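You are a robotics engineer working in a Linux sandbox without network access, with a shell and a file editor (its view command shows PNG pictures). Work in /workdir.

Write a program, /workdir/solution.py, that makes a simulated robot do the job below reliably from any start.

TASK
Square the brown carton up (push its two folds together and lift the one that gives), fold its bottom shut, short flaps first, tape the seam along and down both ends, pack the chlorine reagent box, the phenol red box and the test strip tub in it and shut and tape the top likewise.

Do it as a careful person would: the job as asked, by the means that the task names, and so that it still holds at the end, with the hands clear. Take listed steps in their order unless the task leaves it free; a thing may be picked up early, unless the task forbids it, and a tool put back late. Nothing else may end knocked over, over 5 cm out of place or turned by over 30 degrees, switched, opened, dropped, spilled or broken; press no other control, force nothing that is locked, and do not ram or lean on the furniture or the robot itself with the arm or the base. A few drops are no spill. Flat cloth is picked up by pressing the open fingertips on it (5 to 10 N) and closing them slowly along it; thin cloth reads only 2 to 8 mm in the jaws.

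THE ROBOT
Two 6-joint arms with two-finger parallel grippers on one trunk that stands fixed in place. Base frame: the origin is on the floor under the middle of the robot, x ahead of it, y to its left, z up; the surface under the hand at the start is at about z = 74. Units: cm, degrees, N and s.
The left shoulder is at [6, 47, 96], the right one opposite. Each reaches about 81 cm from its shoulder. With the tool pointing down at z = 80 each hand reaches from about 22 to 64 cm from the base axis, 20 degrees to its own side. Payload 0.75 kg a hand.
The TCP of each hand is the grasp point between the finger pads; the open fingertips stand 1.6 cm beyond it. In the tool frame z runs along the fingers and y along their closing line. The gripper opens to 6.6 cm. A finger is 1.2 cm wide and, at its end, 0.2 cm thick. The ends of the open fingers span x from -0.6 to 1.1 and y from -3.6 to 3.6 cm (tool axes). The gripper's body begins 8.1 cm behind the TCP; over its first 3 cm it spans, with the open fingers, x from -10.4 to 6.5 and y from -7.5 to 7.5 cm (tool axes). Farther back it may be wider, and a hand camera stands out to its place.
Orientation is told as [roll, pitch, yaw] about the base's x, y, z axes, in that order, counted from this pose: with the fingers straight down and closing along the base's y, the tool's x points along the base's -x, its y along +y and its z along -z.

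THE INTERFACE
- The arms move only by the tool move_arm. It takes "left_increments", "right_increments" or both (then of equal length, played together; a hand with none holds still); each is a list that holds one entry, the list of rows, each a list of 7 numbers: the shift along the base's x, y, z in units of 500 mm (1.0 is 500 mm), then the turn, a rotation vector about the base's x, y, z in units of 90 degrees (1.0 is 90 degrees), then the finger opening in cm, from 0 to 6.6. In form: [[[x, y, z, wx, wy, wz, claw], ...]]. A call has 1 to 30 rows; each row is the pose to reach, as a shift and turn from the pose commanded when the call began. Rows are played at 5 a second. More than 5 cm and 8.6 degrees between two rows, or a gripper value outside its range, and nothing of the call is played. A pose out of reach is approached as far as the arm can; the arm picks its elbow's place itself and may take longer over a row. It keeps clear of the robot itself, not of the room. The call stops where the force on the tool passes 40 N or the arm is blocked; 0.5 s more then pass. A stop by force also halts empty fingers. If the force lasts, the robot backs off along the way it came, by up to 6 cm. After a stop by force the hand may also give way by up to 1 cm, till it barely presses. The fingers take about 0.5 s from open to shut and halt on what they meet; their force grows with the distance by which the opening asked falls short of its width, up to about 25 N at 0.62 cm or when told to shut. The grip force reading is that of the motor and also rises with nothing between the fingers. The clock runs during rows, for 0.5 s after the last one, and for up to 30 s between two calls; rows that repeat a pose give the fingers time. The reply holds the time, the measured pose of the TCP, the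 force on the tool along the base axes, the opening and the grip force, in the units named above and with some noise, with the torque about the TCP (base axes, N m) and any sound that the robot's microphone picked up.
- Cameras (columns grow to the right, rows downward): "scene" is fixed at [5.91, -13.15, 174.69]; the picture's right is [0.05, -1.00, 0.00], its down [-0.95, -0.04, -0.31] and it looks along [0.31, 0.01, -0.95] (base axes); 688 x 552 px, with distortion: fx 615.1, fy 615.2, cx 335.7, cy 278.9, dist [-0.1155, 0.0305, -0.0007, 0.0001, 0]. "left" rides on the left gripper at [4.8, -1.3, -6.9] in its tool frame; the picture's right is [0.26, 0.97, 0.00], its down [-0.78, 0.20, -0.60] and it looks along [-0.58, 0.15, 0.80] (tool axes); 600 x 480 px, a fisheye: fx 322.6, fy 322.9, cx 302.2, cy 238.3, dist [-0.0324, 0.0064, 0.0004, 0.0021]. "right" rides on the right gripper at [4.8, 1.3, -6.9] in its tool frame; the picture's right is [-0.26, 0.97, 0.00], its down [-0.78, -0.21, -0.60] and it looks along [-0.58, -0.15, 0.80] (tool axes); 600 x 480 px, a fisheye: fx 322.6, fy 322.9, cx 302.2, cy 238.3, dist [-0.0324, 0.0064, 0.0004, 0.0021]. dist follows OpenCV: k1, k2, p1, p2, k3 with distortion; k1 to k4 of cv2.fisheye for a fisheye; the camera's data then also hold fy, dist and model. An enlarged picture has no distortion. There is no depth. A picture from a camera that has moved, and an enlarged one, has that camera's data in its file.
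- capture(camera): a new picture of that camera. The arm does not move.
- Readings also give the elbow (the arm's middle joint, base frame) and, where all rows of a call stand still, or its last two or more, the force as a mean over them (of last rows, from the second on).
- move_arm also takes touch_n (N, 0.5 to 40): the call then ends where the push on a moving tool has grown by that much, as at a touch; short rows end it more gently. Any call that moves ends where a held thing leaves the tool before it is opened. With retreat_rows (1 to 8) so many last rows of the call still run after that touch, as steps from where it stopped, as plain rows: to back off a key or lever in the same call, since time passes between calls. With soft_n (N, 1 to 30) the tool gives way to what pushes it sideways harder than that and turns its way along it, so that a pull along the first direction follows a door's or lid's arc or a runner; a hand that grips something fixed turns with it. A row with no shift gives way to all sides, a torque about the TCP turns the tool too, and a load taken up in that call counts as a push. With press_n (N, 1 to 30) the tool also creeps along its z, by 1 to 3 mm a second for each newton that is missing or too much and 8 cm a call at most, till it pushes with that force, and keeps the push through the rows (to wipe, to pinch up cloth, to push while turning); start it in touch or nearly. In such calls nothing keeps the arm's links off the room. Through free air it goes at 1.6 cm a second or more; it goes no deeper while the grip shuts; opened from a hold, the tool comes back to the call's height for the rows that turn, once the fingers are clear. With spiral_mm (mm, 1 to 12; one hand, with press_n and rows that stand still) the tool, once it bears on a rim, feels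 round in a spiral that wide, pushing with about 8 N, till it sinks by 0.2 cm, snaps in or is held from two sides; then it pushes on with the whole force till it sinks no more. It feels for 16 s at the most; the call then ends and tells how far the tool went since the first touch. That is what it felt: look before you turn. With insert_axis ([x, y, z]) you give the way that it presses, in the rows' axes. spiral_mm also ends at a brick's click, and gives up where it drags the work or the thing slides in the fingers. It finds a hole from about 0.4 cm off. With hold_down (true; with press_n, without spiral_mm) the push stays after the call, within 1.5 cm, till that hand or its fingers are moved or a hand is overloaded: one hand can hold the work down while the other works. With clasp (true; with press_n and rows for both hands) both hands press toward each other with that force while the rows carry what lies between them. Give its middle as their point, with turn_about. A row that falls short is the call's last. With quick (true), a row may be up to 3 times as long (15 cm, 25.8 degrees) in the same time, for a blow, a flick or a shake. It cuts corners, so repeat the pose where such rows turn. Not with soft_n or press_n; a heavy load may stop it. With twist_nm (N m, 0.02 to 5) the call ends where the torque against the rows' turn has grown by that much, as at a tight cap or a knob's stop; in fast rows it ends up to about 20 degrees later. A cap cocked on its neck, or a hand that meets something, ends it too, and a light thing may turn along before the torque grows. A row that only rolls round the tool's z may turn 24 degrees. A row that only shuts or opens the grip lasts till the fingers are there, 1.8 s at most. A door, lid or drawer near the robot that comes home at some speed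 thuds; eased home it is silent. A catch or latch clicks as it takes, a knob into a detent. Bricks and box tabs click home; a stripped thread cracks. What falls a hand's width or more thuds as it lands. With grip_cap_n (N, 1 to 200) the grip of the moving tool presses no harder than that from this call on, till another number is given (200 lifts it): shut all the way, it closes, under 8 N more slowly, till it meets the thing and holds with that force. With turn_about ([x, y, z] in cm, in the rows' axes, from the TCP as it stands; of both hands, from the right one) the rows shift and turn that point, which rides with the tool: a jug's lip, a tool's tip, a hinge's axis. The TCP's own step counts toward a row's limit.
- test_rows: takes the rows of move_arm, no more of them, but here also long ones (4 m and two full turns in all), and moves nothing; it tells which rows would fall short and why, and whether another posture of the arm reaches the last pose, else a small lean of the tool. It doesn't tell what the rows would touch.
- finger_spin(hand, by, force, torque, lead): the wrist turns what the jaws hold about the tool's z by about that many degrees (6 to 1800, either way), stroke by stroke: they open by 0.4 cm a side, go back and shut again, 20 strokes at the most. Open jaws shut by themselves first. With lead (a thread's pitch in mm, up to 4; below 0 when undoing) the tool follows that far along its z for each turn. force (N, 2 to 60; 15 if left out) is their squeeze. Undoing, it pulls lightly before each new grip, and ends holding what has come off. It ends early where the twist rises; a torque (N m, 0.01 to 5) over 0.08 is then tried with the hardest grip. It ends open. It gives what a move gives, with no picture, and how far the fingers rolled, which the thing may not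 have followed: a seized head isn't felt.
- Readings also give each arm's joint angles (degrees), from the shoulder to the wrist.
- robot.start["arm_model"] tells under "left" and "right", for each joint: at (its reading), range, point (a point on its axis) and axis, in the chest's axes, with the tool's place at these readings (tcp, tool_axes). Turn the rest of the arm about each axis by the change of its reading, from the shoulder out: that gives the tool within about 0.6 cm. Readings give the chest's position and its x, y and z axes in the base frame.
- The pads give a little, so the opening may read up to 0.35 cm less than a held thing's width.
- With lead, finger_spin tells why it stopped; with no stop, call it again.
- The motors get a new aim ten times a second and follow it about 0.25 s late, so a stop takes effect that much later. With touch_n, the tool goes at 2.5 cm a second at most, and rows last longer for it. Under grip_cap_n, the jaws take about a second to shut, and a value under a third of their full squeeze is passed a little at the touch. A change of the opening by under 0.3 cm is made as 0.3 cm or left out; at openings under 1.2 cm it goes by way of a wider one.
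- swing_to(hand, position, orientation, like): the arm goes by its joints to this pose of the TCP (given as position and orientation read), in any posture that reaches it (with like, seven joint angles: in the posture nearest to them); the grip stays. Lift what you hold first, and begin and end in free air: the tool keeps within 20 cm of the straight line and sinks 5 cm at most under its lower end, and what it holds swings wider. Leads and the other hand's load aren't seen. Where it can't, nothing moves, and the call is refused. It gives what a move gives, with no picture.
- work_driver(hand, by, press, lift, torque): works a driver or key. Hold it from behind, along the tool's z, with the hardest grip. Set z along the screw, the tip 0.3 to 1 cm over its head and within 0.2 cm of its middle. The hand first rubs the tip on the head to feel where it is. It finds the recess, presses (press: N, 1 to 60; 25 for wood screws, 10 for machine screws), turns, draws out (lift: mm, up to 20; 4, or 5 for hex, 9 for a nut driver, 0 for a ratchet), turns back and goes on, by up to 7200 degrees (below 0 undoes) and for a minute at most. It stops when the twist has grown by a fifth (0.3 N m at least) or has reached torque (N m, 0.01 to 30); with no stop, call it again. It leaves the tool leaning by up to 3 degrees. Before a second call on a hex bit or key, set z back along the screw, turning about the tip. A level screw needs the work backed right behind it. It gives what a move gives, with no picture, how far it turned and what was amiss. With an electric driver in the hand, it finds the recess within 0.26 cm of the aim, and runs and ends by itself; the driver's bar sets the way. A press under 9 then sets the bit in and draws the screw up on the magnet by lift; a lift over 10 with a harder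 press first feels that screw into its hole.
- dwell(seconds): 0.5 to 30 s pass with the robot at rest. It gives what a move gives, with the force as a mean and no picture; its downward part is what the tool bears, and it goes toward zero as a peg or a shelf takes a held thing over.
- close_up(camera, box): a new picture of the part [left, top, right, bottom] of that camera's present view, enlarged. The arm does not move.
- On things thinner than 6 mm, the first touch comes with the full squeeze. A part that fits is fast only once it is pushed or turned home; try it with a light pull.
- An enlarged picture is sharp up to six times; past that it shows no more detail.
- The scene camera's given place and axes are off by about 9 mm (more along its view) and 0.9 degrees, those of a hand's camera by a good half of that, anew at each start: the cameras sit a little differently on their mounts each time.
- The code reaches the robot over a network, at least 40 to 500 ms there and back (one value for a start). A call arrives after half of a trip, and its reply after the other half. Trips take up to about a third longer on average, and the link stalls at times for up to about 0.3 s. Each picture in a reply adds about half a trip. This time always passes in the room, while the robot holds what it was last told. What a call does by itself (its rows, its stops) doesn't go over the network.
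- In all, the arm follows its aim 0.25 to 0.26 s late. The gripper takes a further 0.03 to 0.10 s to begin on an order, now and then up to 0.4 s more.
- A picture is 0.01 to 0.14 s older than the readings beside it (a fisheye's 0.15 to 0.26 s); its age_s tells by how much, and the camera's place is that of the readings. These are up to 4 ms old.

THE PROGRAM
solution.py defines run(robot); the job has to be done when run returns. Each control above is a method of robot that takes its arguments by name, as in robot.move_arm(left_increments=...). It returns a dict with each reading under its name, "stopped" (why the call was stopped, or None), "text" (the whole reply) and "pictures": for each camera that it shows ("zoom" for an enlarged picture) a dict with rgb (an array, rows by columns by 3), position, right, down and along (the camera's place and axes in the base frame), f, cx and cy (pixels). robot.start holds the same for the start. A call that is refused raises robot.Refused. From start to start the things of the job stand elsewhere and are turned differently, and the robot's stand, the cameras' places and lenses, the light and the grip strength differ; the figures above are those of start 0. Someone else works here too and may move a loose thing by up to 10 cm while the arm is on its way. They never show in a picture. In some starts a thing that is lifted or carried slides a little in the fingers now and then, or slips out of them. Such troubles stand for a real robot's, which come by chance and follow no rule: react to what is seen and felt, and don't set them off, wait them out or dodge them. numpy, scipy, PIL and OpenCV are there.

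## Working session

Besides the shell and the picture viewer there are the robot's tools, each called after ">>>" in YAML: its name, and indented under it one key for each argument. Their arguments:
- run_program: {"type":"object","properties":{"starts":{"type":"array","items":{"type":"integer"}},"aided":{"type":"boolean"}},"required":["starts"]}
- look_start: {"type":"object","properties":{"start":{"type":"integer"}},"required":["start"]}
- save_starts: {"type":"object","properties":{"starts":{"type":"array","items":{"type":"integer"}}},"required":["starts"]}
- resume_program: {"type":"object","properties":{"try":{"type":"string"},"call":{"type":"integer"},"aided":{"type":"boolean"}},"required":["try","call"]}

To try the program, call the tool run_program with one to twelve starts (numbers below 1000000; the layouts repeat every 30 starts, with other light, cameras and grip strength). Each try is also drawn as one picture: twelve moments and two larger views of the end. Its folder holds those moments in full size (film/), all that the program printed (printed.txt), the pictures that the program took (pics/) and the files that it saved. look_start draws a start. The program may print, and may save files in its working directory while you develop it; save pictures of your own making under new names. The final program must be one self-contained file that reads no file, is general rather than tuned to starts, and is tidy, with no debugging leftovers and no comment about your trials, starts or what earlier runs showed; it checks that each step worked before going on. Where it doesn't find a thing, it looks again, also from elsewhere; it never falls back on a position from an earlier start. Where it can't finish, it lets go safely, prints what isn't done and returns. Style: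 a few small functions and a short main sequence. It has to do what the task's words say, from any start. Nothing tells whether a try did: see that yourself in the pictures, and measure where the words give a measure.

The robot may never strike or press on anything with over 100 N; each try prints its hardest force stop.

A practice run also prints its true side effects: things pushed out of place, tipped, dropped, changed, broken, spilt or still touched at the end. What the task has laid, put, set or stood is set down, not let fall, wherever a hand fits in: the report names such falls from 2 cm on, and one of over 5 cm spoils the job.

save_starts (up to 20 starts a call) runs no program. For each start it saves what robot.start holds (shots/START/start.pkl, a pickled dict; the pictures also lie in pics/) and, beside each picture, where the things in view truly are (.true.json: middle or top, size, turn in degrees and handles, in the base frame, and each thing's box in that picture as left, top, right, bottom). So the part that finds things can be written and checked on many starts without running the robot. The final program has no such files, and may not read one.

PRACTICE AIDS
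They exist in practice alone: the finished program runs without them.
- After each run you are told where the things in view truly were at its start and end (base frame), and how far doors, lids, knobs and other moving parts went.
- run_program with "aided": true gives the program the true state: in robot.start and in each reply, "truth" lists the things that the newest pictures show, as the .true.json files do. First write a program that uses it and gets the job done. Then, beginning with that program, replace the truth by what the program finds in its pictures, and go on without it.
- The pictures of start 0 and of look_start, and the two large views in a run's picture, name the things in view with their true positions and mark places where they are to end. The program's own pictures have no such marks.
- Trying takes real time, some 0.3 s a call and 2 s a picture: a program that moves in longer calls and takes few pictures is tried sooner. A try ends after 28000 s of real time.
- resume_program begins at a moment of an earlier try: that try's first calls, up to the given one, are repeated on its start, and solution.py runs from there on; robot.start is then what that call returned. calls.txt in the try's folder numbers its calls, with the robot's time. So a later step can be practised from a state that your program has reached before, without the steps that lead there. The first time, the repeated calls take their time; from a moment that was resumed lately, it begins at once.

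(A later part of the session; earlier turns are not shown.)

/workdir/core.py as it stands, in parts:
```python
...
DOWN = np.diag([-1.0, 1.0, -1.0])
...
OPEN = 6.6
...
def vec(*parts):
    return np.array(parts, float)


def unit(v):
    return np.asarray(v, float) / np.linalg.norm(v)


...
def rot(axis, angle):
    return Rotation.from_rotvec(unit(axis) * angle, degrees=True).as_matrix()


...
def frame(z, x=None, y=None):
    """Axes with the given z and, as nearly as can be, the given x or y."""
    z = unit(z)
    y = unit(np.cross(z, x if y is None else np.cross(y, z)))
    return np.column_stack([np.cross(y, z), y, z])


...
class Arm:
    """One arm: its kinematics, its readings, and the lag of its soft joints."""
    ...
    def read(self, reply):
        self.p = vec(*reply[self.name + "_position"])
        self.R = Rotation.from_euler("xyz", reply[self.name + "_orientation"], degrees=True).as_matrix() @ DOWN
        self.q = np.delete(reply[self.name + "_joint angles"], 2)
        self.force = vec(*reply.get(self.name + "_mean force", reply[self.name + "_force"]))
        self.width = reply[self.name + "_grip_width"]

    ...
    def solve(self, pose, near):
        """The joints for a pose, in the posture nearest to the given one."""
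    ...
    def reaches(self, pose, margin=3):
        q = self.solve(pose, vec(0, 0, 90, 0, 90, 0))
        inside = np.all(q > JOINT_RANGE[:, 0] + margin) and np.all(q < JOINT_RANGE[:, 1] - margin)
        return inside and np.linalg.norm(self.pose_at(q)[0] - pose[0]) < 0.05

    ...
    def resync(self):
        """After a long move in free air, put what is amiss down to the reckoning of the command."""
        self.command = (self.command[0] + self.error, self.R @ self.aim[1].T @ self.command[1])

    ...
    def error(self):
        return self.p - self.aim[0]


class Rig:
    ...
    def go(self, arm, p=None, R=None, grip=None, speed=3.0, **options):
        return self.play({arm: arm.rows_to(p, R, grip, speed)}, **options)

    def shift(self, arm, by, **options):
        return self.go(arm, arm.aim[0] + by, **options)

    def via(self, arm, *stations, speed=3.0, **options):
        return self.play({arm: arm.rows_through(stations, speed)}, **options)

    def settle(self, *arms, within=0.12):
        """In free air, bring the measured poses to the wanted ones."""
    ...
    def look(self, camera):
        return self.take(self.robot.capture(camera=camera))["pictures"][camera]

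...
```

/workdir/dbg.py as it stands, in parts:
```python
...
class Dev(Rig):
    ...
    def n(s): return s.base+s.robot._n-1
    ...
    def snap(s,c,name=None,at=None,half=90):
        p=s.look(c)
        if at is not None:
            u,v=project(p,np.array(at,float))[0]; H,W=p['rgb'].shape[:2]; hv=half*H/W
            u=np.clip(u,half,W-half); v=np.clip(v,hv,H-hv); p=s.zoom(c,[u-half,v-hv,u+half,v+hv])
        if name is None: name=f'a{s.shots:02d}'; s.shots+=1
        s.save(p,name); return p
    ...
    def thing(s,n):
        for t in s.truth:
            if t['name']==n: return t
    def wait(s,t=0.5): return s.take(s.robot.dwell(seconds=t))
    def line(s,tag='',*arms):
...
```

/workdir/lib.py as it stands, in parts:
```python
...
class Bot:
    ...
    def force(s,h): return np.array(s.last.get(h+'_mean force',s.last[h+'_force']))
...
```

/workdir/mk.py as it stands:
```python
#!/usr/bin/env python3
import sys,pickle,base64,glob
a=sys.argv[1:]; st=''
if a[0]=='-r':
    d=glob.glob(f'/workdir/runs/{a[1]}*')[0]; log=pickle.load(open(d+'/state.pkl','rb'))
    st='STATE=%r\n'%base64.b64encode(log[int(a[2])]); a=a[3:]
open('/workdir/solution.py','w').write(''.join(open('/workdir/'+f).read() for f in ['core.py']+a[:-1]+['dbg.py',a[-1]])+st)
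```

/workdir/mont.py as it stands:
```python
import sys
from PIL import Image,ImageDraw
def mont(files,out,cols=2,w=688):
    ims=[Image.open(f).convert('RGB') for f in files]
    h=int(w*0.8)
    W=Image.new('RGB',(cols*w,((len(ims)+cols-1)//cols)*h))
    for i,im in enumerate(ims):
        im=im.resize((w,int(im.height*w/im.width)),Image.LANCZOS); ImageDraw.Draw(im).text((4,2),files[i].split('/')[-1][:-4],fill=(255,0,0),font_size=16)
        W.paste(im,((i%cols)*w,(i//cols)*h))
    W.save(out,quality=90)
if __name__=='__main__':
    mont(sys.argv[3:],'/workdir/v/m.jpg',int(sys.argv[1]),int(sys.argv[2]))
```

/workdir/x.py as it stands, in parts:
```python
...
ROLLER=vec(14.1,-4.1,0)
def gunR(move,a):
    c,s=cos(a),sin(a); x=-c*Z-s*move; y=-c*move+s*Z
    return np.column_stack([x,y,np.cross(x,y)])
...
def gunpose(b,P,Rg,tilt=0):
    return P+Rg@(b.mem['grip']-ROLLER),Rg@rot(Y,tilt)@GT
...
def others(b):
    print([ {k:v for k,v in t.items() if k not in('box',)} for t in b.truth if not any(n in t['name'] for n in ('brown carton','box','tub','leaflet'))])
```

```bash
cd /workdir; cat > off.py <<'EOF'
exec(open('/workdir/core.py').read()); exec(open('/workdir/x.py').read())
import pickle,glob,json
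from PIL import Image,ImageDraw
np.set_printoptions(precision=1,suppress=True,linewidth=170)
def shot(s): return pickle.load(open(f'/workdir/shots/{s}/start.pkl','rb'))
def pk(run,name): return pickle.load(open(glob.glob(f'/workdir/runs/{run}*/{name}.pkl')[0],'rb'))
_s=shot(12); L=Arm('left',_s); R=Arm('right',_s)
def Q(a,pose):
    q=a.solve(pose,vec(0,0,90,0,90,0)); return q.round(0),bool(a.reaches(pose))
EOF
cat > an6.py <<'EOF'
exec(open('off.py').read())
class B: mem={'grip':vec(-4.5,-1.7,0)}
for cx,cy in ((37,-1.3),(40,-4)):
  for top in (91.9,84.8):
    for T in (70,90):
        print(cx,cy,top,T)
        for s,z,lean in [(15,-5,10),(12.5,1.2,10),(0,1.2,30),(-12.5,0,50),(-12.5,-5,60),(-12.5,-5,80)]:
            p=gunpose(B,vec(cx+s,cy,top+z),gunR(-X,lean),T); print('  ',s,z,lean,p[0],*Q(R,p))
EOF
python3 an6.py
```

```text
37 -1.3 91.9 70
   15 -5 10 [ 51.1  -1.3 105.6] [32. 35. 65. 72. 54. 82.] True
   12.5 1.2 10 [ 48.6  -1.3 111.8] [33. 28. 64. 67. 55. 91.] True
   0 1.2 30 [ 29.8  -1.3 110.4] [ 53.  -1. 110.  90.  25.  50.] True
   -12.5 0 50 [ 11.8  -1.3 105.7] [ 89.  -8. 131.  36. -24.  98.] True
   -12.5 -5 60 [ 9.6 -1.3 98.3] [ 95.   5. 137.  32. -46.  99.] True
   -12.5 -5 80 [ 6.6 -1.3 92.5] [ 103.   22.  137. -145.   69.  -93.] True
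37 -1.3 91.9 90
   15 -5 10 [ 51.1  -1.3 105.6] [ 30.  39.  70. 101.  62.  58.] True
   12.5 1.2 10 [ 48.6  -1.3 111.8] [31. 31. 72. 98. 60. 65.] True
   0 1.2 30 [ 29.8  -1.3 110.4] [ 47.   6. 114. 118.  50.  20.] True
   -12.5 0 50 [ 11.8  -1.3 105.7] [ 77.  -3. 136. 162.  45. -37.] True
   -12.5 -5 60 [ 9.6 -1.3 98.3] [ 82.  10. 140. 171.  61. -56.] True
   -12.5 -5 80 [ 6.6 -1.3 92.5] [ 89.  23. 140.  -1. -74. 100.] True
37 -1.3 84.8 70
   15 -5 10 [51.1 -1.3 98.5] [32. 39. 72. 81. 51. 69.] True
   12.5 1.2 10 [ 48.6  -1.3 104.7] [33. 30. 74. 76. 51. 77.] True
   0 1.2 30 [ 29.8  -1.3 103.3] [ 53.   5. 118. 116.  29.  21.] True
   -12.5 0 50 [11.8 -1.3 98.6] [ 89.   3. 137.  23. -38. 113.] True
   -12.5 -5 60 [ 9.6 -1.3 91.2] [  95.   19.  138. -154.   60.  -71.] True
   -12.5 -5 80 [ 6.6 -1.3 85.4] [ 103.   37.  134. -147.   79.  -85.] True
37 -1.3 84.8 90
   15 -5 10 [51.1 -1.3 98.5] [ 30.  45.  73. 105.  64.  48.] True
   12.5 1.2 10 [ 48.6  -1.3 104.7] [ 31.  36.  78. 104.  62.  53.] True
   0 1.2 30 [ 29.8  -1.3 103.3] [ 47.  14. 119. 126.  57.   6.] True
   -12.5 0 50 [11.8 -1.3 98.6] [ 77.  10. 139. 165.  60. -43.] True
   -12.5 -5 60 [ 9.6 -1.3 91.2] [ 82.  26. 140. 172.  76. -58.] True
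   -12.5 -5 80 [ 6.6 -1.3 85.4] [ 89.  40. 137. 179.  86. -80.] False
40 -4 91.9 70
   15 -5 10 [ 54.1  -4.  105.6] [27. 38. 59. 71. 59. 83.] True
   12.5 1.2 10 [ 51.6  -4.  111.8] [29. 31. 59. 67. 60. 91.] True
   0 1.2 30 [ 32.8  -4.  110.4] [ 46.  -1. 110.  88.  32.  50.] True
   -12.5 0 50 [ 14.8  -4.  105.7] [ 82. -12. 136.  19. -22. 112.] True
   -12.5 -5 60 [12.6 -4.  98.3] [ 88.   1. 143.  22. -46. 105.] True
   -12.5 -5 80 [ 9.6 -4.  92.5] [  97.   19.  143. -151.   71.  -89.] True
40 -4 91.9 90
   15 -5 10 [ 54.1  -4.  105.6] [26. 42. 64. 98. 66. 62.] True
   12.5 1.2 10 [ 51.6  -4.  111.8] [27. 34. 67. 96. 64. 68.] True
   0 1.2 30 [ 32.8  -4.  110.4] [ 41.   6. 113. 113.  55.  23.] True
   -12.5 0 50 [ 14.8  -4.  105.7] [ 69.  -6. 139. 151.  48. -30.] True
   -12.5 -5 60 [12.6 -4.  98.3] [ 74.   8. 144. 162.  64. -52.] True
   -12.5 -5 80 [ 9.6 -4.  92.5] [ 81.  22. 145. 171.  77. -78.] True
40 -4 84.8 70
   15 -5 10 [54.1 -4.  98.5] [27. 41. 67. 78. 56. 71.] True
   12.5 1.2 10 [ 51.6  -4.  104.7] [29. 33. 69. 74. 56. 77.] True
   0 1.2 30 [ 32.8  -4.  103.3] [ 46.   5. 118. 109.  34.  25.] True
   -12.5 0 50 [14.8 -4.  98.6] [ 82.  -1. 142.  11. -38. 121.] True
   -12.5 -5 60 [12.6 -4.  91.2] [  88.   17.  144. -162.   62.  -67.] True
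   -12.5 -5 80 [ 9.6 -4.  85.4] [  97.   37.  140. -153.   84.  -82.] True
40 -4 84.8 90
   15 -5 10 [54.1 -4.  98.5] [ 26.  48.  68. 102.  67.  52.] True
   12.5 1.2 10 [ 51.6  -4.  104.7] [ 27.  38.  74. 101.  65.  56.] True
   0 1.2 30 [ 32.8  -4.  103.3] [ 41.  14. 118. 120.  61.  10.] True
   -12.5 0 50 [14.8 -4.  98.6] [ 69.   8. 143. 156.  63. -39.] True
   -12.5 -5 60 [12.6 -4.  91.2] [ 74.  25. 144. 164.  79. -57.] True
   -12.5 -5 80 [ 9.6 -4.  85.4] [ 81.  39. 141. 171.  91. -80.] True
```

```bash
cd /workdir; cat > e33.py <<'EOF'
def gfit(b,tag=''):
    b.look('right'); R=b.right; g=b.thing('blue tape gun')
    c=R.R.T@(np.array(g['centre'])-R.p); h=R.R.T@(np.array(g['handles'][0])-R.p) if 'handles' in g else c*0
    d=c-h
    print(f"[{b.n}] {tag} c{c.round(1)} h{h.round(1)} pitch {np.degrees(np.arctan2(d[2],-d[0])):.0f} side {np.degrees(np.arctan2(d[1],np.hypot(d[0],d[2]))):.0f} w{R.width} F{R.force.round(0)} e{R.error.round(1)} tilt{g['tilt']}")
def main(b,L,R):
    b.go(L,[30,20,108],DOWN)
    b.go(R,[42,-55,100],DOWN,OPEN); R.resync(); b.look('right')
    g=b.thing('blue tape gun'); Rg=rot(Z,g['yaw']); G=np.array(g['centre']); P=G+Rg@[-3.4,-1.7,-0.7]
    b.via(R,(P+Z*12,Rg@DOWN),(P+Z*4,)); b.settle(R); b.go(R,P,speed=1,hold=1); b.settle(R); gfit(b,'at'); b.snap('right')
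    b.go(R,grip=0,hold=3,grip_cap_n=200); gfit(b,'shut')
    b.shift(R,Z*3,speed=0.5,hold=1); gfit(b,'up3')
    b.shift(R,Z*10,speed=1,hold=1); gfit(b,'up13'); b.wait(5); gfit(b,'wait')
    b.mem['grip']=vec(-3.4,-1.7,-0.7); b.mem['home']=P,Rg; b.mem['tilt']=90
    p,Q=gunpose(b,vec(50,-35,90),gunR(-X,0),90)
    b.go(R,p,Q,speed=2,hold=2); gfit(b,'vertical'); b.snap('right'); b.snap('scene'); print(R.q)
    for a in (30,60,0):
        b.go(R,p,gunpose(b,p,gunR(-X,a),90)[1],hold=2); gfit(b,f'lean{a}')
EOF
./mk.py -r 047 201 x.py e33.py
```

```text
(no output)
```

>>> resume_program:
  try: "047_start12"
  call: 201
  aided: true

```text
start 12: the program ran to its end; ended at 387 s after 29 calls; force stops 0; side effects: test gun is still touched; picture: runs/049_start12/film.png
truly, at the start (base frame, cm): brown carton middle [36.0, -4.1, 74.2], turned -78.0 degrees; chlorine reagent box middle [42.6, 20.5, 75.7], turned -34.0 degrees; brown carton inside top [31.6, -5.0, 81.8], turned -78.0 degrees; phenol red box middle [31.6, 26.9, 75.5], turned 141.0 degrees; test strip tub middle [55.7, 16.3, 76.2], turned -112.0 degrees; brown carton left bottom flap middle [26.9, -2.5, 74.8], turned to 0.0 degrees (shut 90.0, open 0.0); brown carton left top flap middle [43.5, 1.1, 74.8], turned to 0.0 degrees (shut 90.0, open 0.0); brown carton front bottom flap middle [27.3, -6.0, 74.2], turned to 0.0 degrees (shut 90.0, open 0.0); brown carton left wall middle [35.2, -0.7, 74.8], turned to 2.0 degrees (shut 90.0, open 0.0); brown carton back bottom flap middle [30.5, -20.6, 75.1], turned to 0.0 degrees (shut 90.0, open 0.0); brown carton back wall middle [39.2, -18.7, 75.1], turned to 178.0 degrees (shut 90.0, open 0.0); brown carton front top flap middle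 [44.7, -2.2, 74.2], turned to 0.0 degrees (shut 90.0, open 0.0); brown carton back top flap middle [47.9, -16.8, 75.1], turned to 0.0 degrees (shut 90.0, open 0.0)
truly, at the end (base frame, cm): brown carton middle [36.7, 6.4, 86.6], turned -180.0 degrees; chlorine reagent box middle [42.4, 31.6, 75.7], turned 0.0 degrees; brown carton inside top [36.8, -1.3, 91.1], turned -180.0 degrees; phenol red box middle [31.6, 26.9, 75.5], turned 141.0 degrees; test strip tub middle [56.2, 17.9, 76.2], turned -106.0 degrees; blue tape gun middle [53.5, -31.9, 102.2], turned 91.0 degrees; brown carton front bottom flap middle [36.8, 3.8, 94.4], turned to 44.4 degrees (shut 90.0, open 0.0); brown carton right bottom flap middle [29.2, -1.4, 91.4], turned to 88.5 degrees (shut 90.0, open 0.0); brown carton left bottom flap middle [43.9, -1.1, 91.4], turned to 88.2 degrees (shut 90.0, open 0.0); brown carton back bottom flap middle [36.4, -6.0, 94.1], turned to 51.2 degrees (shut 90.0, open 0.0); brown carton right wall middle [25.4, -1.4, 86.6], turned to 88.1 degrees (shut 90.0, open 0.0); brown carton front top flap middle [36.7, 6.4, 77.8], turned to 0.1 degrees (shut 90.0, open 0.0); brown carton back wall middle [36.4, -8.9, 86.6], turned to 91.9 degrees (shut 90.0, open 0.0); brown carton left wall middle [47.7, -1.2, 86.6], turned to 88.1 degrees (shut 90.0, open 0.0); leaflet middle [71.4, -14.1, 87.3], turned -91.0 degrees; brown carton right top flap middle [25.4, -1.3, 78.2], turned to -0.0 degrees (shut 90.0, open 0.0)
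truly, parts that move: brown carton left bottom flap turns from 90 (shut) to 0 (open) degrees: 0 at the start, 0 to 89.6 on the way, 88.2 at the end; brown carton left top flap turns from 90 (shut) to 0 (open) degrees: 0 at the start, 0 to 0.1 on the way, 0.1 at the end; brown carton front bottom flap turns from 90 (shut) to 0 (open) degrees: 0 at the start, 0 to 76.5 on the way, 44.4 at the end; brown carton left wall turns from 90 (shut) to 0 (open) degrees: 2 at the start, 2 to 88.1 on the way, 88.1 at the end; brown carton back bottom flap turns from 90 (shut) to 0 (open) degrees: 0 at the start, -0.6 to 89 on the way, 51.2 at the end; brown carton back wall turns from 90 (shut) to 0 (open) degrees: 178 at the start, 91.9 to 178 on the way, 91.9 at the end; brown carton front top flap turns from 90 (shut) to 0 (open) degrees: 0 at the start, -1.1 to 1.7 on the way, 0.1 at the end; brown carton back top flap turns from 90 (shut) to 0 (open) degrees: 0 at the start, -2 to 2.8 on the way, 2.1 at the end
[211] at c[-3.4  1.8 -0.7] h[ 6.  -0.1 -0.8] pitch 0 side 11 w6.59 F[ 2. -1.  4.] e[ 0.  -0.1 -0. ] tilt0
[214] shut c[-3.7  1.8 -0.8] h[ 5.7  0.1 -0.8] pitch 0 side 10 w2.26 F[ 0. -0.  4.] e[-0.1 -0.1 -0.1] tilt0
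[216] up3 c[-3.7  2.3 -0.1] h[ 5.3 -0.3 -1.5] pitch 9 side 16 w2.19 F[  0.  -1. -11.] e[-0.2 -0.1 -0.3] tilt9
[218] up13 c[-3.8  1.9  1.9] h[ 3.5 -0.2 -3.7] pitch 38 side 13 w2.19 F[  2.  -1. -10.] e[-0.3  0.  -0.2] tilt37
[220] wait c[-3.8  2.   1.9] h[ 3.6 -0.2 -3.8] pitch 38 side 13 w2.19 F[  2.  -0. -10.] e[-0.2 -0.  -0.1] tilt37
[222] vertical c[-4.6  1.4  2.5] h[ 3.2 -0.4 -2.7] pitch 34 side 11 w2.19 F[13. -2. -7.] e[-0.2 -0.  -0.8] tilt122
[-8.9 28.7 85.7 85.  98.1 66.4]
[226] lean30 c[-4.3  1.2  2.7] h[ 3.3 -0.6 -2.8] pitch 36 side 11 w2.19 F[ 5. -1. -7.] e[-0.2 -0.  -0.7] tilt117
[228] lean60 c[-3.9  1.1  2.7] h[ 3.6 -0.7 -2.9] pitch 37 side 11 w2.19 F[ 7. -1. -7.] e[-0.2 -0.  -0.7] tilt105
[230] lean0 c[-4.6  1.4  2.5] h[ 3.1 -0.4 -2.7] pitch 34 side 11 w2.19 F[ 2. -0. -7.] e[-0.2  0.  -0.7] tilt122
```

```bash
cd /workdir; sed -n '/^def gfit/,/^def main/p' e33.py | grep -v '^def main' >> x.py
cat >> x.py <<'EOF'
def gtrue(b):
    """true roller centre in the tool frame, and gun axes in the tool frame (hinge about tool y assumed)"""
    R=b.right; g=b.thing('blue tape gun'); c=R.R.T@(np.array(g['centre'])-R.p); h=R.R.T@(np.array(g['handles'][0])-R.p)
    d=unit(c-h); n=unit(np.cross(d,Y)); n=n if n[2]<0 or abs(n[2])<0.2 else -n
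    x=rot(n,-11)@d; y=np.cross(n,x)
    if y[1]<0: y,n=-y,-n; x=rot(n,-11)@d; y=np.cross(n,x)
    G=np.column_stack([x,y,n]); return c+G@ROLLER,G
EOF
cat > e34.py <<'EOF'
def main(b,L,R):
    for f in (15,8,5):
        b.go(R,hold=5,grip_cap_n=f); gfit(b,f'cap{f}')
    b.go(R,hold=5,grip_cap_n=200); gfit(b,'full'); ro,G=gtrue(b); print(ro,G); b.snap('right')
    M,Rz=vec(36.55,-1.3,74),rot(Z,0.5); w,u,_=Rz.T
    Q=Rz@rot(Z,180)@DOWN
    b.via(L,(M-w*7+u*8+Z*28,Q,OPEN),(M-w*7+Z*25,)); b.settle(L)
    b.go(L,M-w*7+Z*19,speed=1,hold=1)
    for k in range(5):
        b.line('',L)
        if L.p[2]<93.9: break
        b.shift(L,-Z*0.6,hold=1)
    b.mem['M']=M,Rz; b.mem['ro']=ro,G
    def P(s,z,lean,y=0):
        Rt=gunR(-w,lean)@G.T; return M*[1,1,0]+w*s+u*y+Z*z-Rt@ro,Rt
    def gl(tag): b.line(f'{tag} ro{(R.p+R.R@ro).round(1)}',R)
    b.go(R,*P(15,88,10,-12),speed=2); b.go(R,*P(14.5,87,10),hold=1); b.settle(R); b.snap('right'); gl('near'); print(gtrue(b)[0])
    for s in (13.2,12.5,11.8,11.2):
        b.go(R,*P(s,87,10),hold=1,speed=1); gl(f's{s}')
    for z in (89,91):
        b.go(R,*P(11.2,z,10),hold=1,speed=0.7); gl(f'z{z}')
    b.snap('right'); print(gtrue(b)[0])
    for s,z in ((11.3,92.2),(10.5,92.5),(8,92.3),(5,92.3)):
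        b.go(R,*P(s,z,10),hold=1,speed=0.7); gl(f'{s},{z}')
    b.snap('scene',at=[47,-1,92]); b.snap('right'); print(gtrue(b)[0]); b.snap('left'); others(b)
EOF
./mk.py -r 049 230 x.py e34.py
```

```text
(no output)
```

>>> resume_program:
  try: "049_start12"
  call: 230
  aided: true

```text
start 12: the program ran to its end; ended at 436 s after 37 calls; force stops 0; side effects: test carton back bottom is still touched; test carton front bottom is still touched; test gun is still touched; picture: runs/050_start12/film.png
truly, at the start (base frame, cm): brown carton middle [36.0, -4.1, 74.2], turned -78.0 degrees; chlorine reagent box middle [42.6, 20.5, 75.7], turned -34.0 degrees; brown carton inside top [31.6, -5.0, 81.8], turned -78.0 degrees; phenol red box middle [31.6, 26.9, 75.5], turned 141.0 degrees; test strip tub middle [55.7, 16.3, 76.2], turned -112.0 degrees; brown carton left bottom flap middle [26.9, -2.5, 74.8], turned to 0.0 degrees (shut 90.0, open 0.0); brown carton left top flap middle [43.5, 1.1, 74.8], turned to 0.0 degrees (shut 90.0, open 0.0); brown carton front bottom flap middle [27.3, -6.0, 74.2], turned to 0.0 degrees (shut 90.0, open 0.0); brown carton left wall middle [35.2, -0.7, 74.8], turned to 2.0 degrees (shut 90.0, open 0.0); brown carton back bottom flap middle [30.5, -20.6, 75.1], turned to 0.0 degrees (shut 90.0, open 0.0); brown carton back wall middle [39.2, -18.7, 75.1], turned to 178.0 degrees (shut 90.0, open 0.0); brown carton front top flap middle [44.7, -2.2, 74.2], turned to 0.0 degrees (shut 90.0, open 0.0); brown carton back top flap middle [47.9, -16.8, 75.1], turned to 0.0 degrees (shut 90.0, open 0.0)
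truly, at the end (base frame, cm): brown carton middle [36.7, 6.4, 86.6], turned -180.0 degrees; chlorine reagent box middle [42.4, 31.6, 75.7], turned 0.0 degrees; brown carton inside top [36.8, -1.2, 91.1], turned -180.0 degrees; phenol red box middle [31.6, 26.9, 75.5], turned 141.0 degrees; test strip tub middle [56.2, 17.9, 76.2], turned -106.0 degrees; brown carton right bottom flap middle [29.2, -1.4, 91.3], turned to 90.0 degrees (shut 90.0, open 0.0); blue tape gun middle [43.4, -1.8, 108.1], turned -13.0 degrees; brown carton front bottom flap middle [36.8, 2.6, 91.8], turned to 89.2 degrees (shut 90.0, open 0.0); brown carton back bottom flap middle [36.4, -5.1, 91.7], turned to 90.3 degrees (shut 90.0, open 0.0); brown carton right wall middle [25.4, -1.3, 86.6], turned to 88.1 degrees (shut 90.0, open 0.0); brown carton back wall middle [36.4, -8.9, 86.6], turned to 91.9 degrees (shut 90.0, open 0.0); brown carton left bottom flap middle [43.9, -1.1, 91.3], turned to 90.1 degrees (shut 90.0, open 0.0); brown carton right top flap middle [25.4, -1.3, 78.2], turned to -0.0 degrees (shut 90.0, open 0.0); brown carton front top flap middle [36.7, 6.4, 77.8], turned to 0.4 degrees (shut 90.0, open 0.0); brown carton left wall middle [47.7, -1.2, 86.6], turned to 88.1 degrees (shut 90.0, open 0.0); brown carton left top flap middle [47.7, -1.2, 78.2], turned to 0.1 degrees (shut 90.0, open 0.0)
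truly, parts that move: brown carton left bottom flap turns from 90 (shut) to 0 (open) degrees: 0 at the start, 0 to 90.1 on the way, 90.1 at the end; brown carton left top flap turns from 90 (shut) to 0 (open) degrees: 0 at the start, 0 to 0.1 on the way, 0.1 at the end; brown carton front bottom flap turns from 90 (shut) to 0 (open) degrees: 0 at the start, 0 to 89.2 on the way, 89.2 at the end; brown carton left wall turns from 90 (shut) to 0 (open) degrees: 2 at the start, 2 to 88.1 on the way, 88.1 at the end; brown carton back bottom flap turns from 90 (shut) to 0 (open) degrees: 0 at the start, 0 to 90.3 on the way, 90.3 at the end; brown carton back wall turns from 90 (shut) to 0 (open) degrees: 178 at the start, 91.9 to 178 on the way, 91.9 at the end; brown carton front top flap turns from 90 (shut) to 0 (open) degrees: 0 at the start, 0 to 0.7 on the way, 0.4 at the end; brown carton back top flap turns from 90 (shut) to 0 (open) degrees: 0 at the start, 0 to 2.1 on the way, 2.1 at the end
-7.] e[-0.2  0.  -0.6] tilt119
[236] cap5 c[-4.8  1.4  1.6] h[ 4.  -0.5 -1.7] pitch 20 side 11 w2.2 F[ 4. -1. -6.] e[-0.2  0.  -0.6] tilt109
[238] full c[-4.8  1.4  1.6] h[ 4.  -0.5 -1.7] pitch 20 side 11 w2.19 F[ 0. -0. -7.] e[-0.2  0.  -0.5] tilt109
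[-18.05  -2.73   6.48] [[-0.94  0.   -0.35]
 [ 0.    1.    0.  ]
 [ 0.35 -0.   -0.94]]
[244] L[29.7 -1.6 94.5] e[0.14 -0.22 1.49] F[2 -7 14] C[36.7, 6.4, 86.6] y-180 t90 W=88 bb=80 fb=74 lb=89 rb=89
[245] L[29.7 -1.7 94.1] e[0.14 -0.32 1.68] F[2 -4 15] C[36.7, 6.4, 86.6] y-180 t90 W=88 bb=84 fb=81 lb=89 rb=90
[246] L[29.7 -1.7 93.6] e[0.13 -0.31 1.76] F[3 -7 18] C[36.7, 6.5, 86.6] y-180 t90 W=88 bb=90 fb=89 lb=90 rb=90
[252] near ro[51.1 -1.2 86.9] R[50.5 -1 106.2] e[0.06 -0.06 -0.12] F[13 9 -7] w2.19 C[36.7, 6.5, 86.6] y-180 t90 W=88 bb=90 fb=89 lb=90 rb=90
[-17.79  -2.42   6.53]
[253] s13.2 ro[49.7 -1.4 86.5] R[49.1 -1 105.9] e[0.01 -0.06 -0.47] F[15 9 -5] w2.19 C[36.7, 6.5, 86.6] y-180 t90 W=88 bb=90 fb=89 lb=90 rb=90
[254] s12.5 ro[49.7 -1.7 86.5] R[48.8 -1.4 105.8] e[0.39 -0.36 -0.51] F[16 9 -4] w2.19 C[36.7, 6.5, 86.6] y-180 t90 W=88 bb=90 fb=89 lb=90 rb=90
[255] s11.8 ro[49.5 -2.1 86.5] R[48.5 -1.7 105.9] e[0.83 -0.7 -0.48] F[17 10 -4] w2.19 C[36.7, 6.5, 86.6] y-180 t90 W=88 bb=90 fb=89 lb=90 rb=90
[256] s11.2 ro[49.5 -2.4 86.6] R[48.2 -1.9 105.9] e[1.1 -0.93 -0.46] F[18 9 -5] w2.19 C[36.7, 6.5, 86.6] y-180 t90 W=88 bb=90 fb=89 lb=90 rb=90
[257] z89 ro[49.3 -2.3 88.5] R[48.1 -1.8 107.8] e[1 -0.83 -0.52] F[6 2 -9] w2.19 C[36.7, 6.5, 86.6] y-180 t90 W=88 bb=90 fb=89 lb=90 rb=90
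[258] z91 ro[49.3 -2.3 90.4] R[48.1 -1.8 109.7] e[0.96 -0.77 -0.68] F[6 2 -9] w2.19 C[36.7, 6.5, 86.6] y-180 t90 W=88 bb=90 fb=89 lb=90 rb=90
[-17.7   -1.97   6.76]
[260] 11.3,92.2 ro[49.2 -2.2 91.6] R[48.1 -1.7 111 ] e[0.86 -0.73 -0.6 ] F[5 2 -10] w2.19 C[36.7, 6.5, 86.6] y-180 t90 W=88 bb=90 fb=89 lb=90 rb=90
[261] 10.5,92.5 ro[48.8 -2.4 92.2] R[47.4 -1.9 111.6] e[1.02 -0.9 -0.3 ] F[17 9 -1] w2.19 C[36.7, 6.4, 86.6] y-180 t90 W=88 bb=90 fb=89 lb=90 rb=90
[262] 8,92.3 ro[47.4 -2.7 92.6] R[45.4 -2.3 111.8] e[1.47 -1.29 0.17] F[15 7 2] w2.2 C[36.7, 6.4, 86.6] y-180 t90 W=88 bb=90 fb=89 lb=90 rb=90
[263] 5,92.3 ro[42 -1.4 92.9] R[41.1 -1.3 112.2] e[0.16 -0.29 0.54] F[11 7 3] w2.19 C[36.7, 6.4, 86.6] y-180 t90 W=88 bb=90 fb=89 lb=90 rb=90
[-18.03  -1.67   5.41]
[{'name': 'blue tape gun', 'centre': [43.4, -1.8, 108.1], 'size': [30.7, 12.5, 5.8], 'yaw': -13.0, 'tilt': 85, 'foot_top_z': [91.4, 124.7], 'handles': [[39.3, -1.4, 116.6]]}]
```

```bash
cd /workdir; ls runs | tail -3; ls runs/050_start12; head -4 runs/050_start12/printed.txt; python3 mont.py 3 520 runs/050_start12/a0*.png
```

```text
048_start12
049_start12
050_start12
a00.pkl
a00.png
a01.pkl
a01.png
a02.pkl
a02.png
a03.pkl
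a03.png
a04.pkl
a04.png
a05.pkl
a05.png
calls.txt
film
film.png
pics
printed.txt
solution.py
state.pkl
[232] cap15 c[-4.5  1.4  2.5] h[ 3.2 -0.4 -2.7] pitch 34 side 11 w2.19 F[ 5. -0. -7.] e[-0.2  0.  -0.7] tilt122
[234] cap8 c[-4.6  1.4  2.3] h[ 3.5 -0.4 -2.5] pitch 31 side 11 w2.2 F[ 4. -1. -7.] e[-0.2  0.  -0.6] tilt119
[236] cap5 c[-4.8  1.4  1.6] h[ 4.  -0.5 -1.7] pitch 20 side 11 w2.2 F[ 4. -1. -6.] e[-0.2  0.  -0.6] tilt109
[238] full c[-4.8  1.4  1.6] h[ 4.  -0.5 -1.7] pitch 20 side 11 w2.19 F[ 0. -0. -7.] e[-0.2  0.  -0.5] tilt109
```

View /workdir/v/m.jpg

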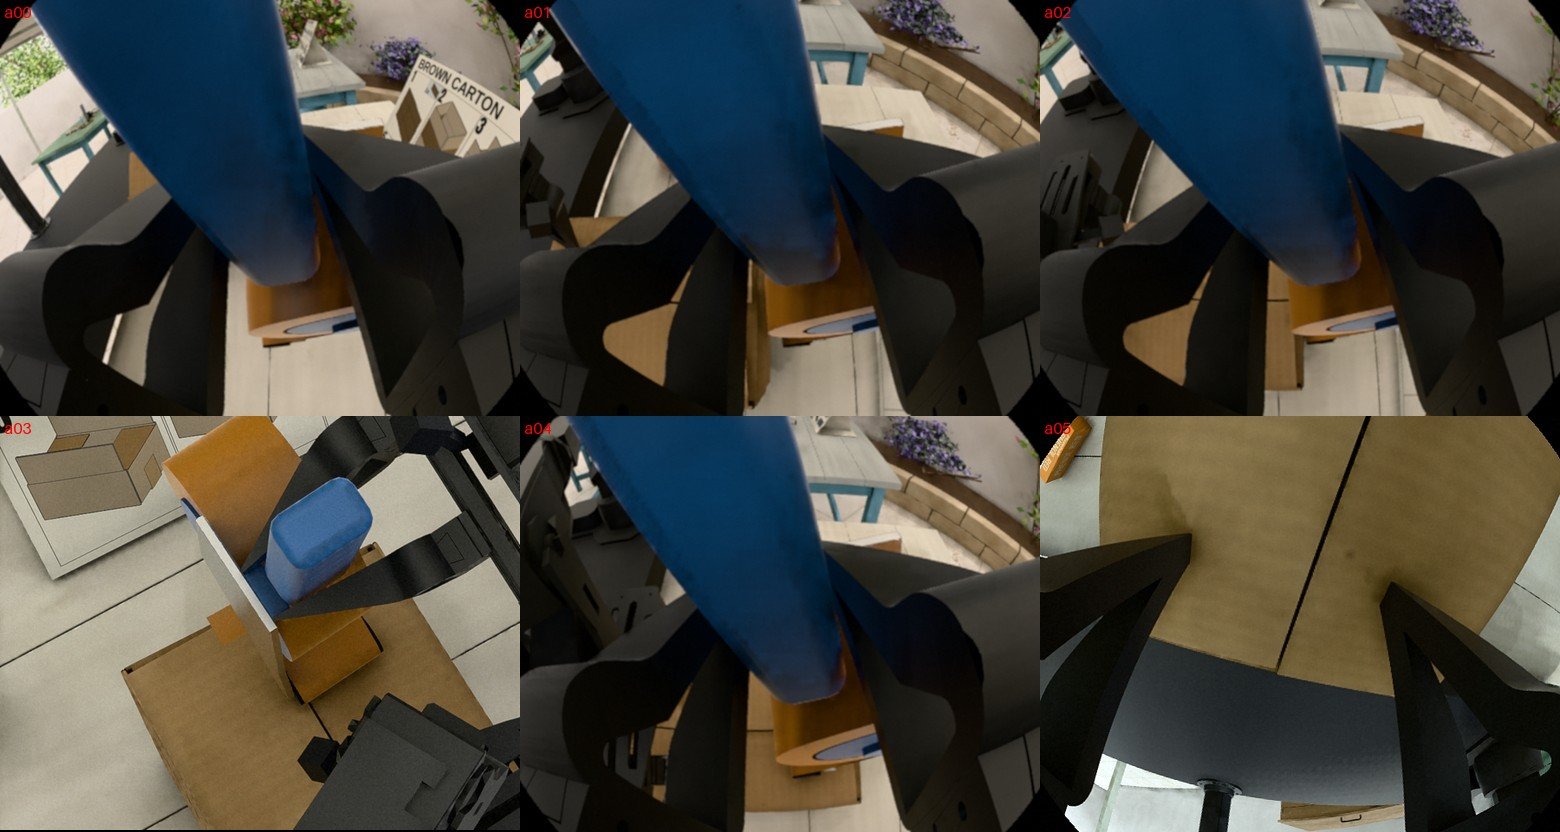

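View /workdir/runs/050_start12/a03.png

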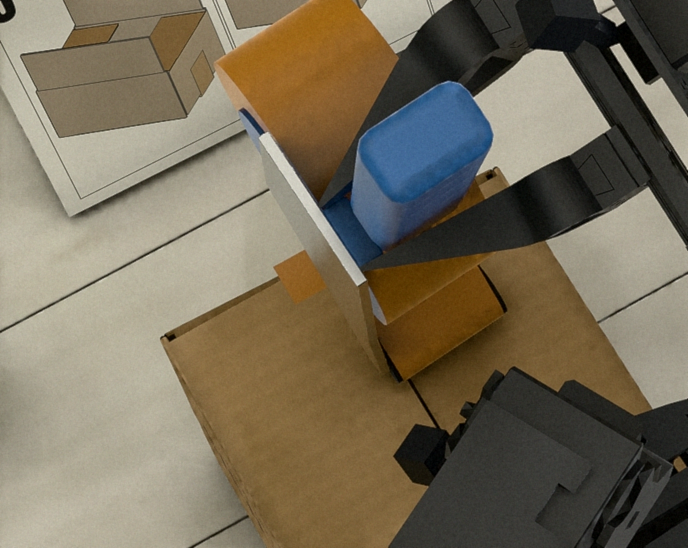

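```bash
cd /workdir; tail -3 runs/050_start12/calls.txt; cat >> x.py <<'EOF'
def gP(b,s,z,lean,y=0):
    M,Rz=b.mem['M']; w,u,_=Rz.T; ro,G=b.mem['ro']
    Rt=gunR(-w,lean)@G.T; return M*[1,1,0]+w*s+u*y+Z*z-Rt@ro,Rt
def gl(b,tag=''):
    R=b.right; t=b.last['text']; snd=[l for l in t.split('\n') if 'sound' in l.lower() or 'heard' in l.lower()]
    b.line(f"{tag} {snd or ''} ro{(R.p+R.R@b.mem['ro'][0]).round(1)}",R)
EOF
cat > e35.py <<'EOF'
def main(b,L,R):
    print(b.last['text'][-400:])
    b.go(R,*gP(b,5,91.8,10),hold=1,speed=0.7); gl(b)
    b.go(R,*gP(b,2.5,91.8,10),hold=1,speed=0.4); gl(b); b.snap('scene',at=[45,-1,92])
    b.go(R,*gP(b,2.5,97,10),hold=1,speed=1); gl(b); b.snap('scene',at=[45,-1,92])
    b.go(R,*gP(b,5,99,10,-14),hold=1,speed=1.5); gl(b); b.snap('scene',at=[45,-1,92]); others(b)
    b.shift(L,Z*6,speed=1); b.line(); b.snap('scene',at=[45,-1,92])
    b.via(L,([40,22,108],),([56,16,98],frame([-0.35,-0.7,-0.45],x=Z))); b.snap('left'); others(b)
EOF
./mk.py -r 050 267 x.py e35.py
```

```text
265 435.0 s close_up
266 435.6 s capture
267 436.1 s capture
```

>>> resume_program:
  try: "050_start12"
  call: 267
  aided: true

```text
start 12: the program crashed; ended at 450 s after 13 calls; force stops 0; side effects: test gun is still touched; picture: runs/051_start12/film.png
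truly, at the start (base frame, cm): brown carton middle [36.0, -4.1, 74.2], turned -78.0 degrees; chlorine reagent box middle [42.6, 20.5, 75.7], turned -34.0 degrees; brown carton inside top [31.6, -5.0, 81.8], turned -78.0 degrees; phenol red box middle [31.6, 26.9, 75.5], turned 141.0 degrees; test strip tub middle [55.7, 16.3, 76.2], turned -112.0 degrees; brown carton left bottom flap middle [26.9, -2.5, 74.8], turned to 0.0 degrees (shut 90.0, open 0.0); brown carton left top flap middle [43.5, 1.1, 74.8], turned to 0.0 degrees (shut 90.0, open 0.0); brown carton front bottom flap middle [27.3, -6.0, 74.2], turned to 0.0 degrees (shut 90.0, open 0.0); brown carton left wall middle [35.2, -0.7, 74.8], turned to 2.0 degrees (shut 90.0, open 0.0); brown carton back bottom flap middle [30.5, -20.6, 75.1], turned to 0.0 degrees (shut 90.0, open 0.0); brown carton back wall middle [39.2, -18.7, 75.1], turned to 178.0 degrees (shut 90.0, open 0.0); brown carton front top flap middle [44.7, -2.2, 74.2], turned to 0.0 degrees (shut 90.0, open 0.0); brown carton back top flap middle [47.9, -16.8, 75.1], turned to 0.0 degrees (shut 90.0, open 0.0)
truly, at the end (base frame, cm): brown carton middle [36.8, 6.8, 86.6], turned 180.0 degrees; chlorine reagent box middle [42.4, 31.6, 75.7], turned 0.0 degrees; brown carton inside top [36.8, -0.9, 91.1], turned 180.0 degrees; phenol red box middle [31.6, 26.9, 75.5], turned 141.0 degrees; test strip tub middle [56.2, 17.9, 76.2], turned -106.0 degrees; blue tape gun middle [43.5, -15.9, 113.0], turned -28.0 degrees; brown carton right bottom flap middle [29.2, -1.0, 91.4], turned to 88.6 degrees (shut 90.0, open 0.0); brown carton back bottom flap middle [36.2, -5.5, 94.0], turned to 53.3 degrees (shut 90.0, open 0.0); brown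 carton front bottom flap middle [36.8, 3.8, 94.0], turned to 52.5 degrees (shut 90.0, open 0.0); brown carton right wall middle [25.3, -0.8, 86.6], turned to 88.1 degrees (shut 90.0, open 0.0); brown carton left bottom flap middle [43.9, -0.8, 91.4], turned to 88.5 degrees (shut 90.0, open 0.0); brown carton back wall middle [36.2, -8.6, 86.6], turned to 91.9 degrees (shut 90.0, open 0.0); brown carton right top flap middle [25.3, -0.8, 78.2], turned to -0.0 degrees (shut 90.0, open 0.0); brown carton left wall middle [47.7, -1.0, 86.6], turned to 88.1 degrees (shut 90.0, open 0.0); brown carton front top flap middle [36.8, 6.7, 77.8], turned to 1.2 degrees (shut 90.0, open 0.0); brown carton back top flap middle [36.2, -8.5, 77.8], turned to 1.0 degrees (shut 90.0, open 0.0)
truly, parts that move: brown carton left bottom flap turns from 90 (shut) to 0 (open) degrees: 0 at the start, 0 to 90.2 on the way, 88.5 at the end; brown carton left top flap turns from 90 (shut) to 0 (open) degrees: 0 at the start, 0 to 0.1 on the way, 0.1 at the end; brown carton front bottom flap turns from 90 (shut) to 0 (open) degrees: 0 at the start, 0 to 89.2 on the way, 52.5 at the end; brown carton left wall turns from 90 (shut) to 0 (open) degrees: 2 at the start, 2 to 88.1 on the way, 88.1 at the end; brown carton back bottom flap turns from 90 (shut) to 0 (open) degrees: 0 at the start, 0 to 90.3 on the way, 53.3 at the end; brown carton back wall turns from 90 (shut) to 0 (open) degrees: 178 at the start, 91.9 to 178 on the way, 91.9 at the end; brown carton front top flap turns from 90 (shut) to 0 (open) degrees: 0 at the start, 0 to 1.2 on the way, 1.2 at the end; brown carton back top flap turns from 90 (shut) to 0 (open) degrees: 0 at the start, 0 to 1 on the way, 1 at the end
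taken
[268] ro[42.1 -1.2 92.8] R[41 -1.3 112.2] e[0.12 -0.21 1.02] F[3 1 8] w2.19 C[36.7, 6.4, 86.6] y-180 t90 W=88 bb=90 fb=89 lb=90 rb=90
[269] ro[39.7 -1.5 92.8] R[38.6 -1.4 112.1] e[0.15 -0.38 0.98] F[7 6 5] w2.19 C[36.7, 6.4, 86.6] y-180 t90 W=88 bb=90 fb=89 lb=90 rb=90
[272] ['heard: snap'] ro[38.8 -1.6 96.3] R[38.4 -1.2 115.7] e[-0.01 -0.08 -0.68] F[1 0 -9] w2.19 C[36.7, 6.4, 86.6] y-180 t90 W=88 bb=90 fb=89 lb=90 rb=90
[275] ro[41.4 -15.8 98.1] R[41.3 -15.2 117.4] e[0.24 -0.18 -0.94] F[11 5 -1] w2.19 C[36.7, 6.4, 86.6] y-180 t90 W=88 bb=90 fb=89 lb=90 rb=90
[{'name': 'blue tape gun', 'centre': [43.6, -15.9, 113.0], 'size': [30.7, 12.5, 5.8], 'yaw': -28.0, 'tilt': 83, 'foot_top_z': [96.5, 129.6], 'handles': [[39.9, -15.0, 121.8]]}]
[278] C[36.8, 6.8, 86.6] y180 t90 W=88 bb=53 fb=52 ft=1 lb=88 rb=89
Traceback (most recent call last):
  File "solution.py", line 420, in run
    try: main(b,b.left,b.right)
         ~~~~^^^^^^^^^^^^^^^^^^
  File "solution.py", line 429, in main
    b.via(L,([40,22,108],),([56,16,98],frame([-0.35,-0.7,-0.45],x=Z))); b.snap('left'); others(b)
    ~~~~~^^^^^^^^^^^^^^^^^^^^^^^^^^^^^^^^^^^^^^^^^^^^^^^^^^^^^^^^^^^^^
  File "solution.py", line 219, in via
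    return self.play({arm: arm.rows_through(stations, speed)}, **options)
           ~~~~~~~~~^^^^^^^^^^^^^^^^^^^^^^^^^^^^^^^^^^^^^^^^^^^^^^^^^^^^^
  File "solution.py", line 384, in play
    raise Exception(f'unreachable {arm.name} {p} {q}')
Exception: unreachable left [ 44.36  20.36 105.27] [ 29.27  11.28  78.92  13.36  75.97 179.33]
```

```bash
cd /workdir; python3 mont.py 2 688 runs/051_start12/a0*.png
```

```text
(no output)
```

View /workdir/v/m.jpg

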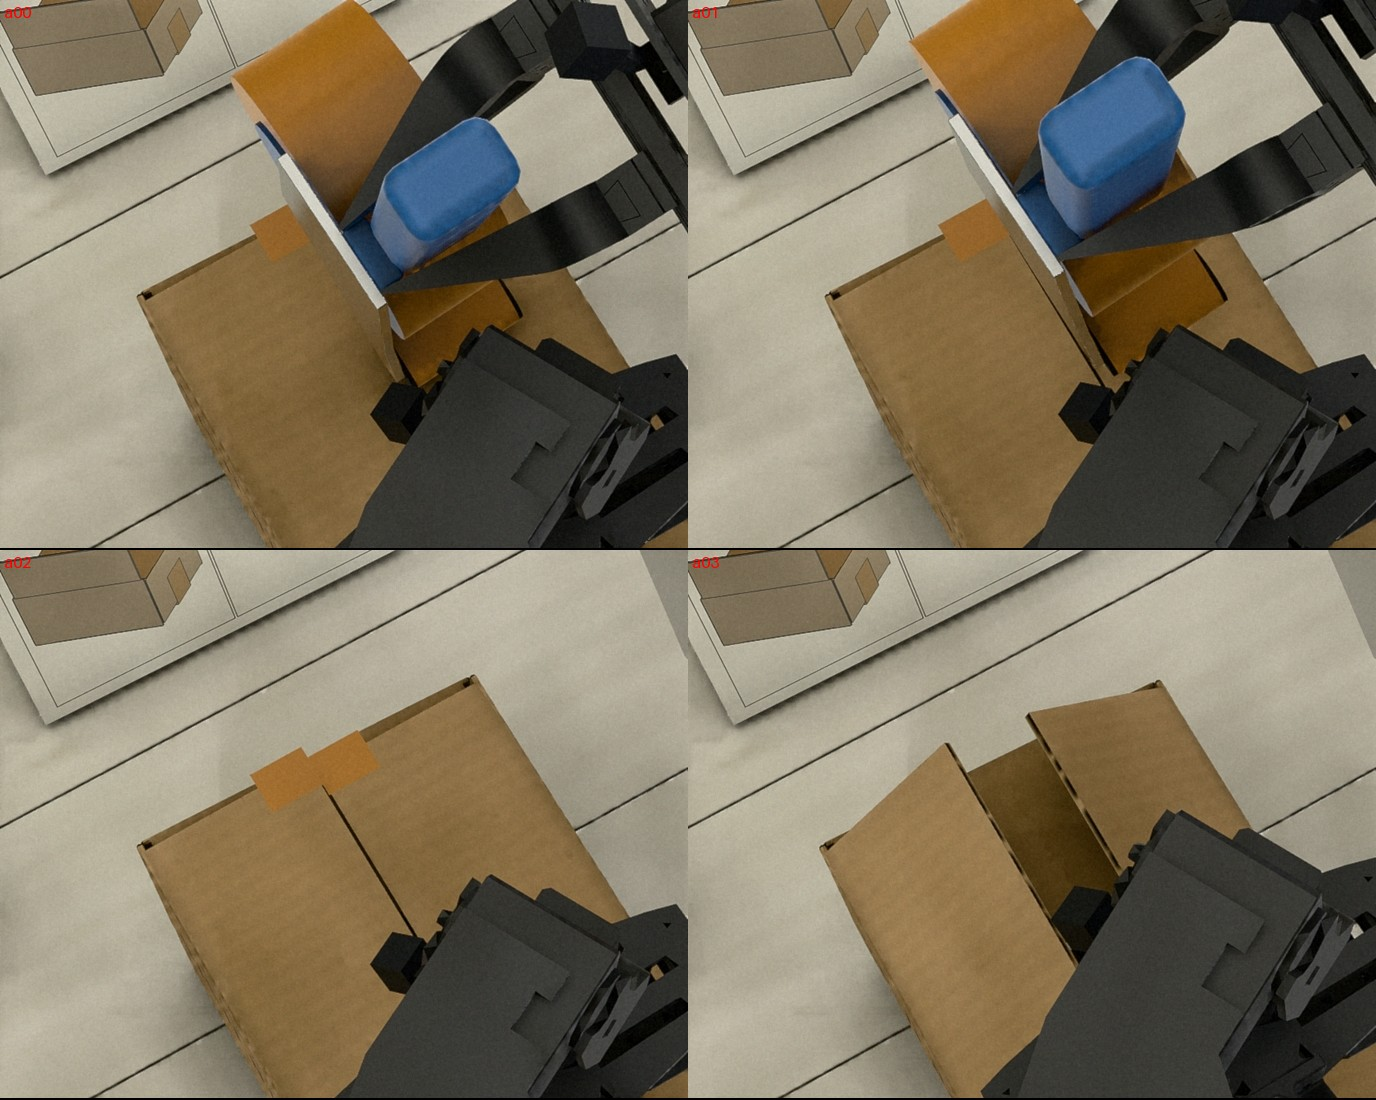

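```bash
cd /workdir; python3 - <<'EOF'
s=open('/workdir/core.py').read()
s=s.replace("""        self.width = reply""","""        self.torque = vec(*reply[self.name + "_ft_torque"])
        self.width = reply""")
open('/workdir/core.py','w').write(s)
EOF
cat > e35.py <<'EOF'
def main(b,L,R):
    b.go(R,*gP(b,5,99,10,-30),hold=1,speed=2)
    b.via(L,([34,18,104],rot(Z,100)@DOWN),([45,22,104],DOWN),([55,14,94],rot(Z,-115)@DOWN)); b.snap('left',at=[48,-1,88],half=130); others(b)
EOF
./mk.py -r 051 279 x.py e35.py
```

```text
(no output)
```

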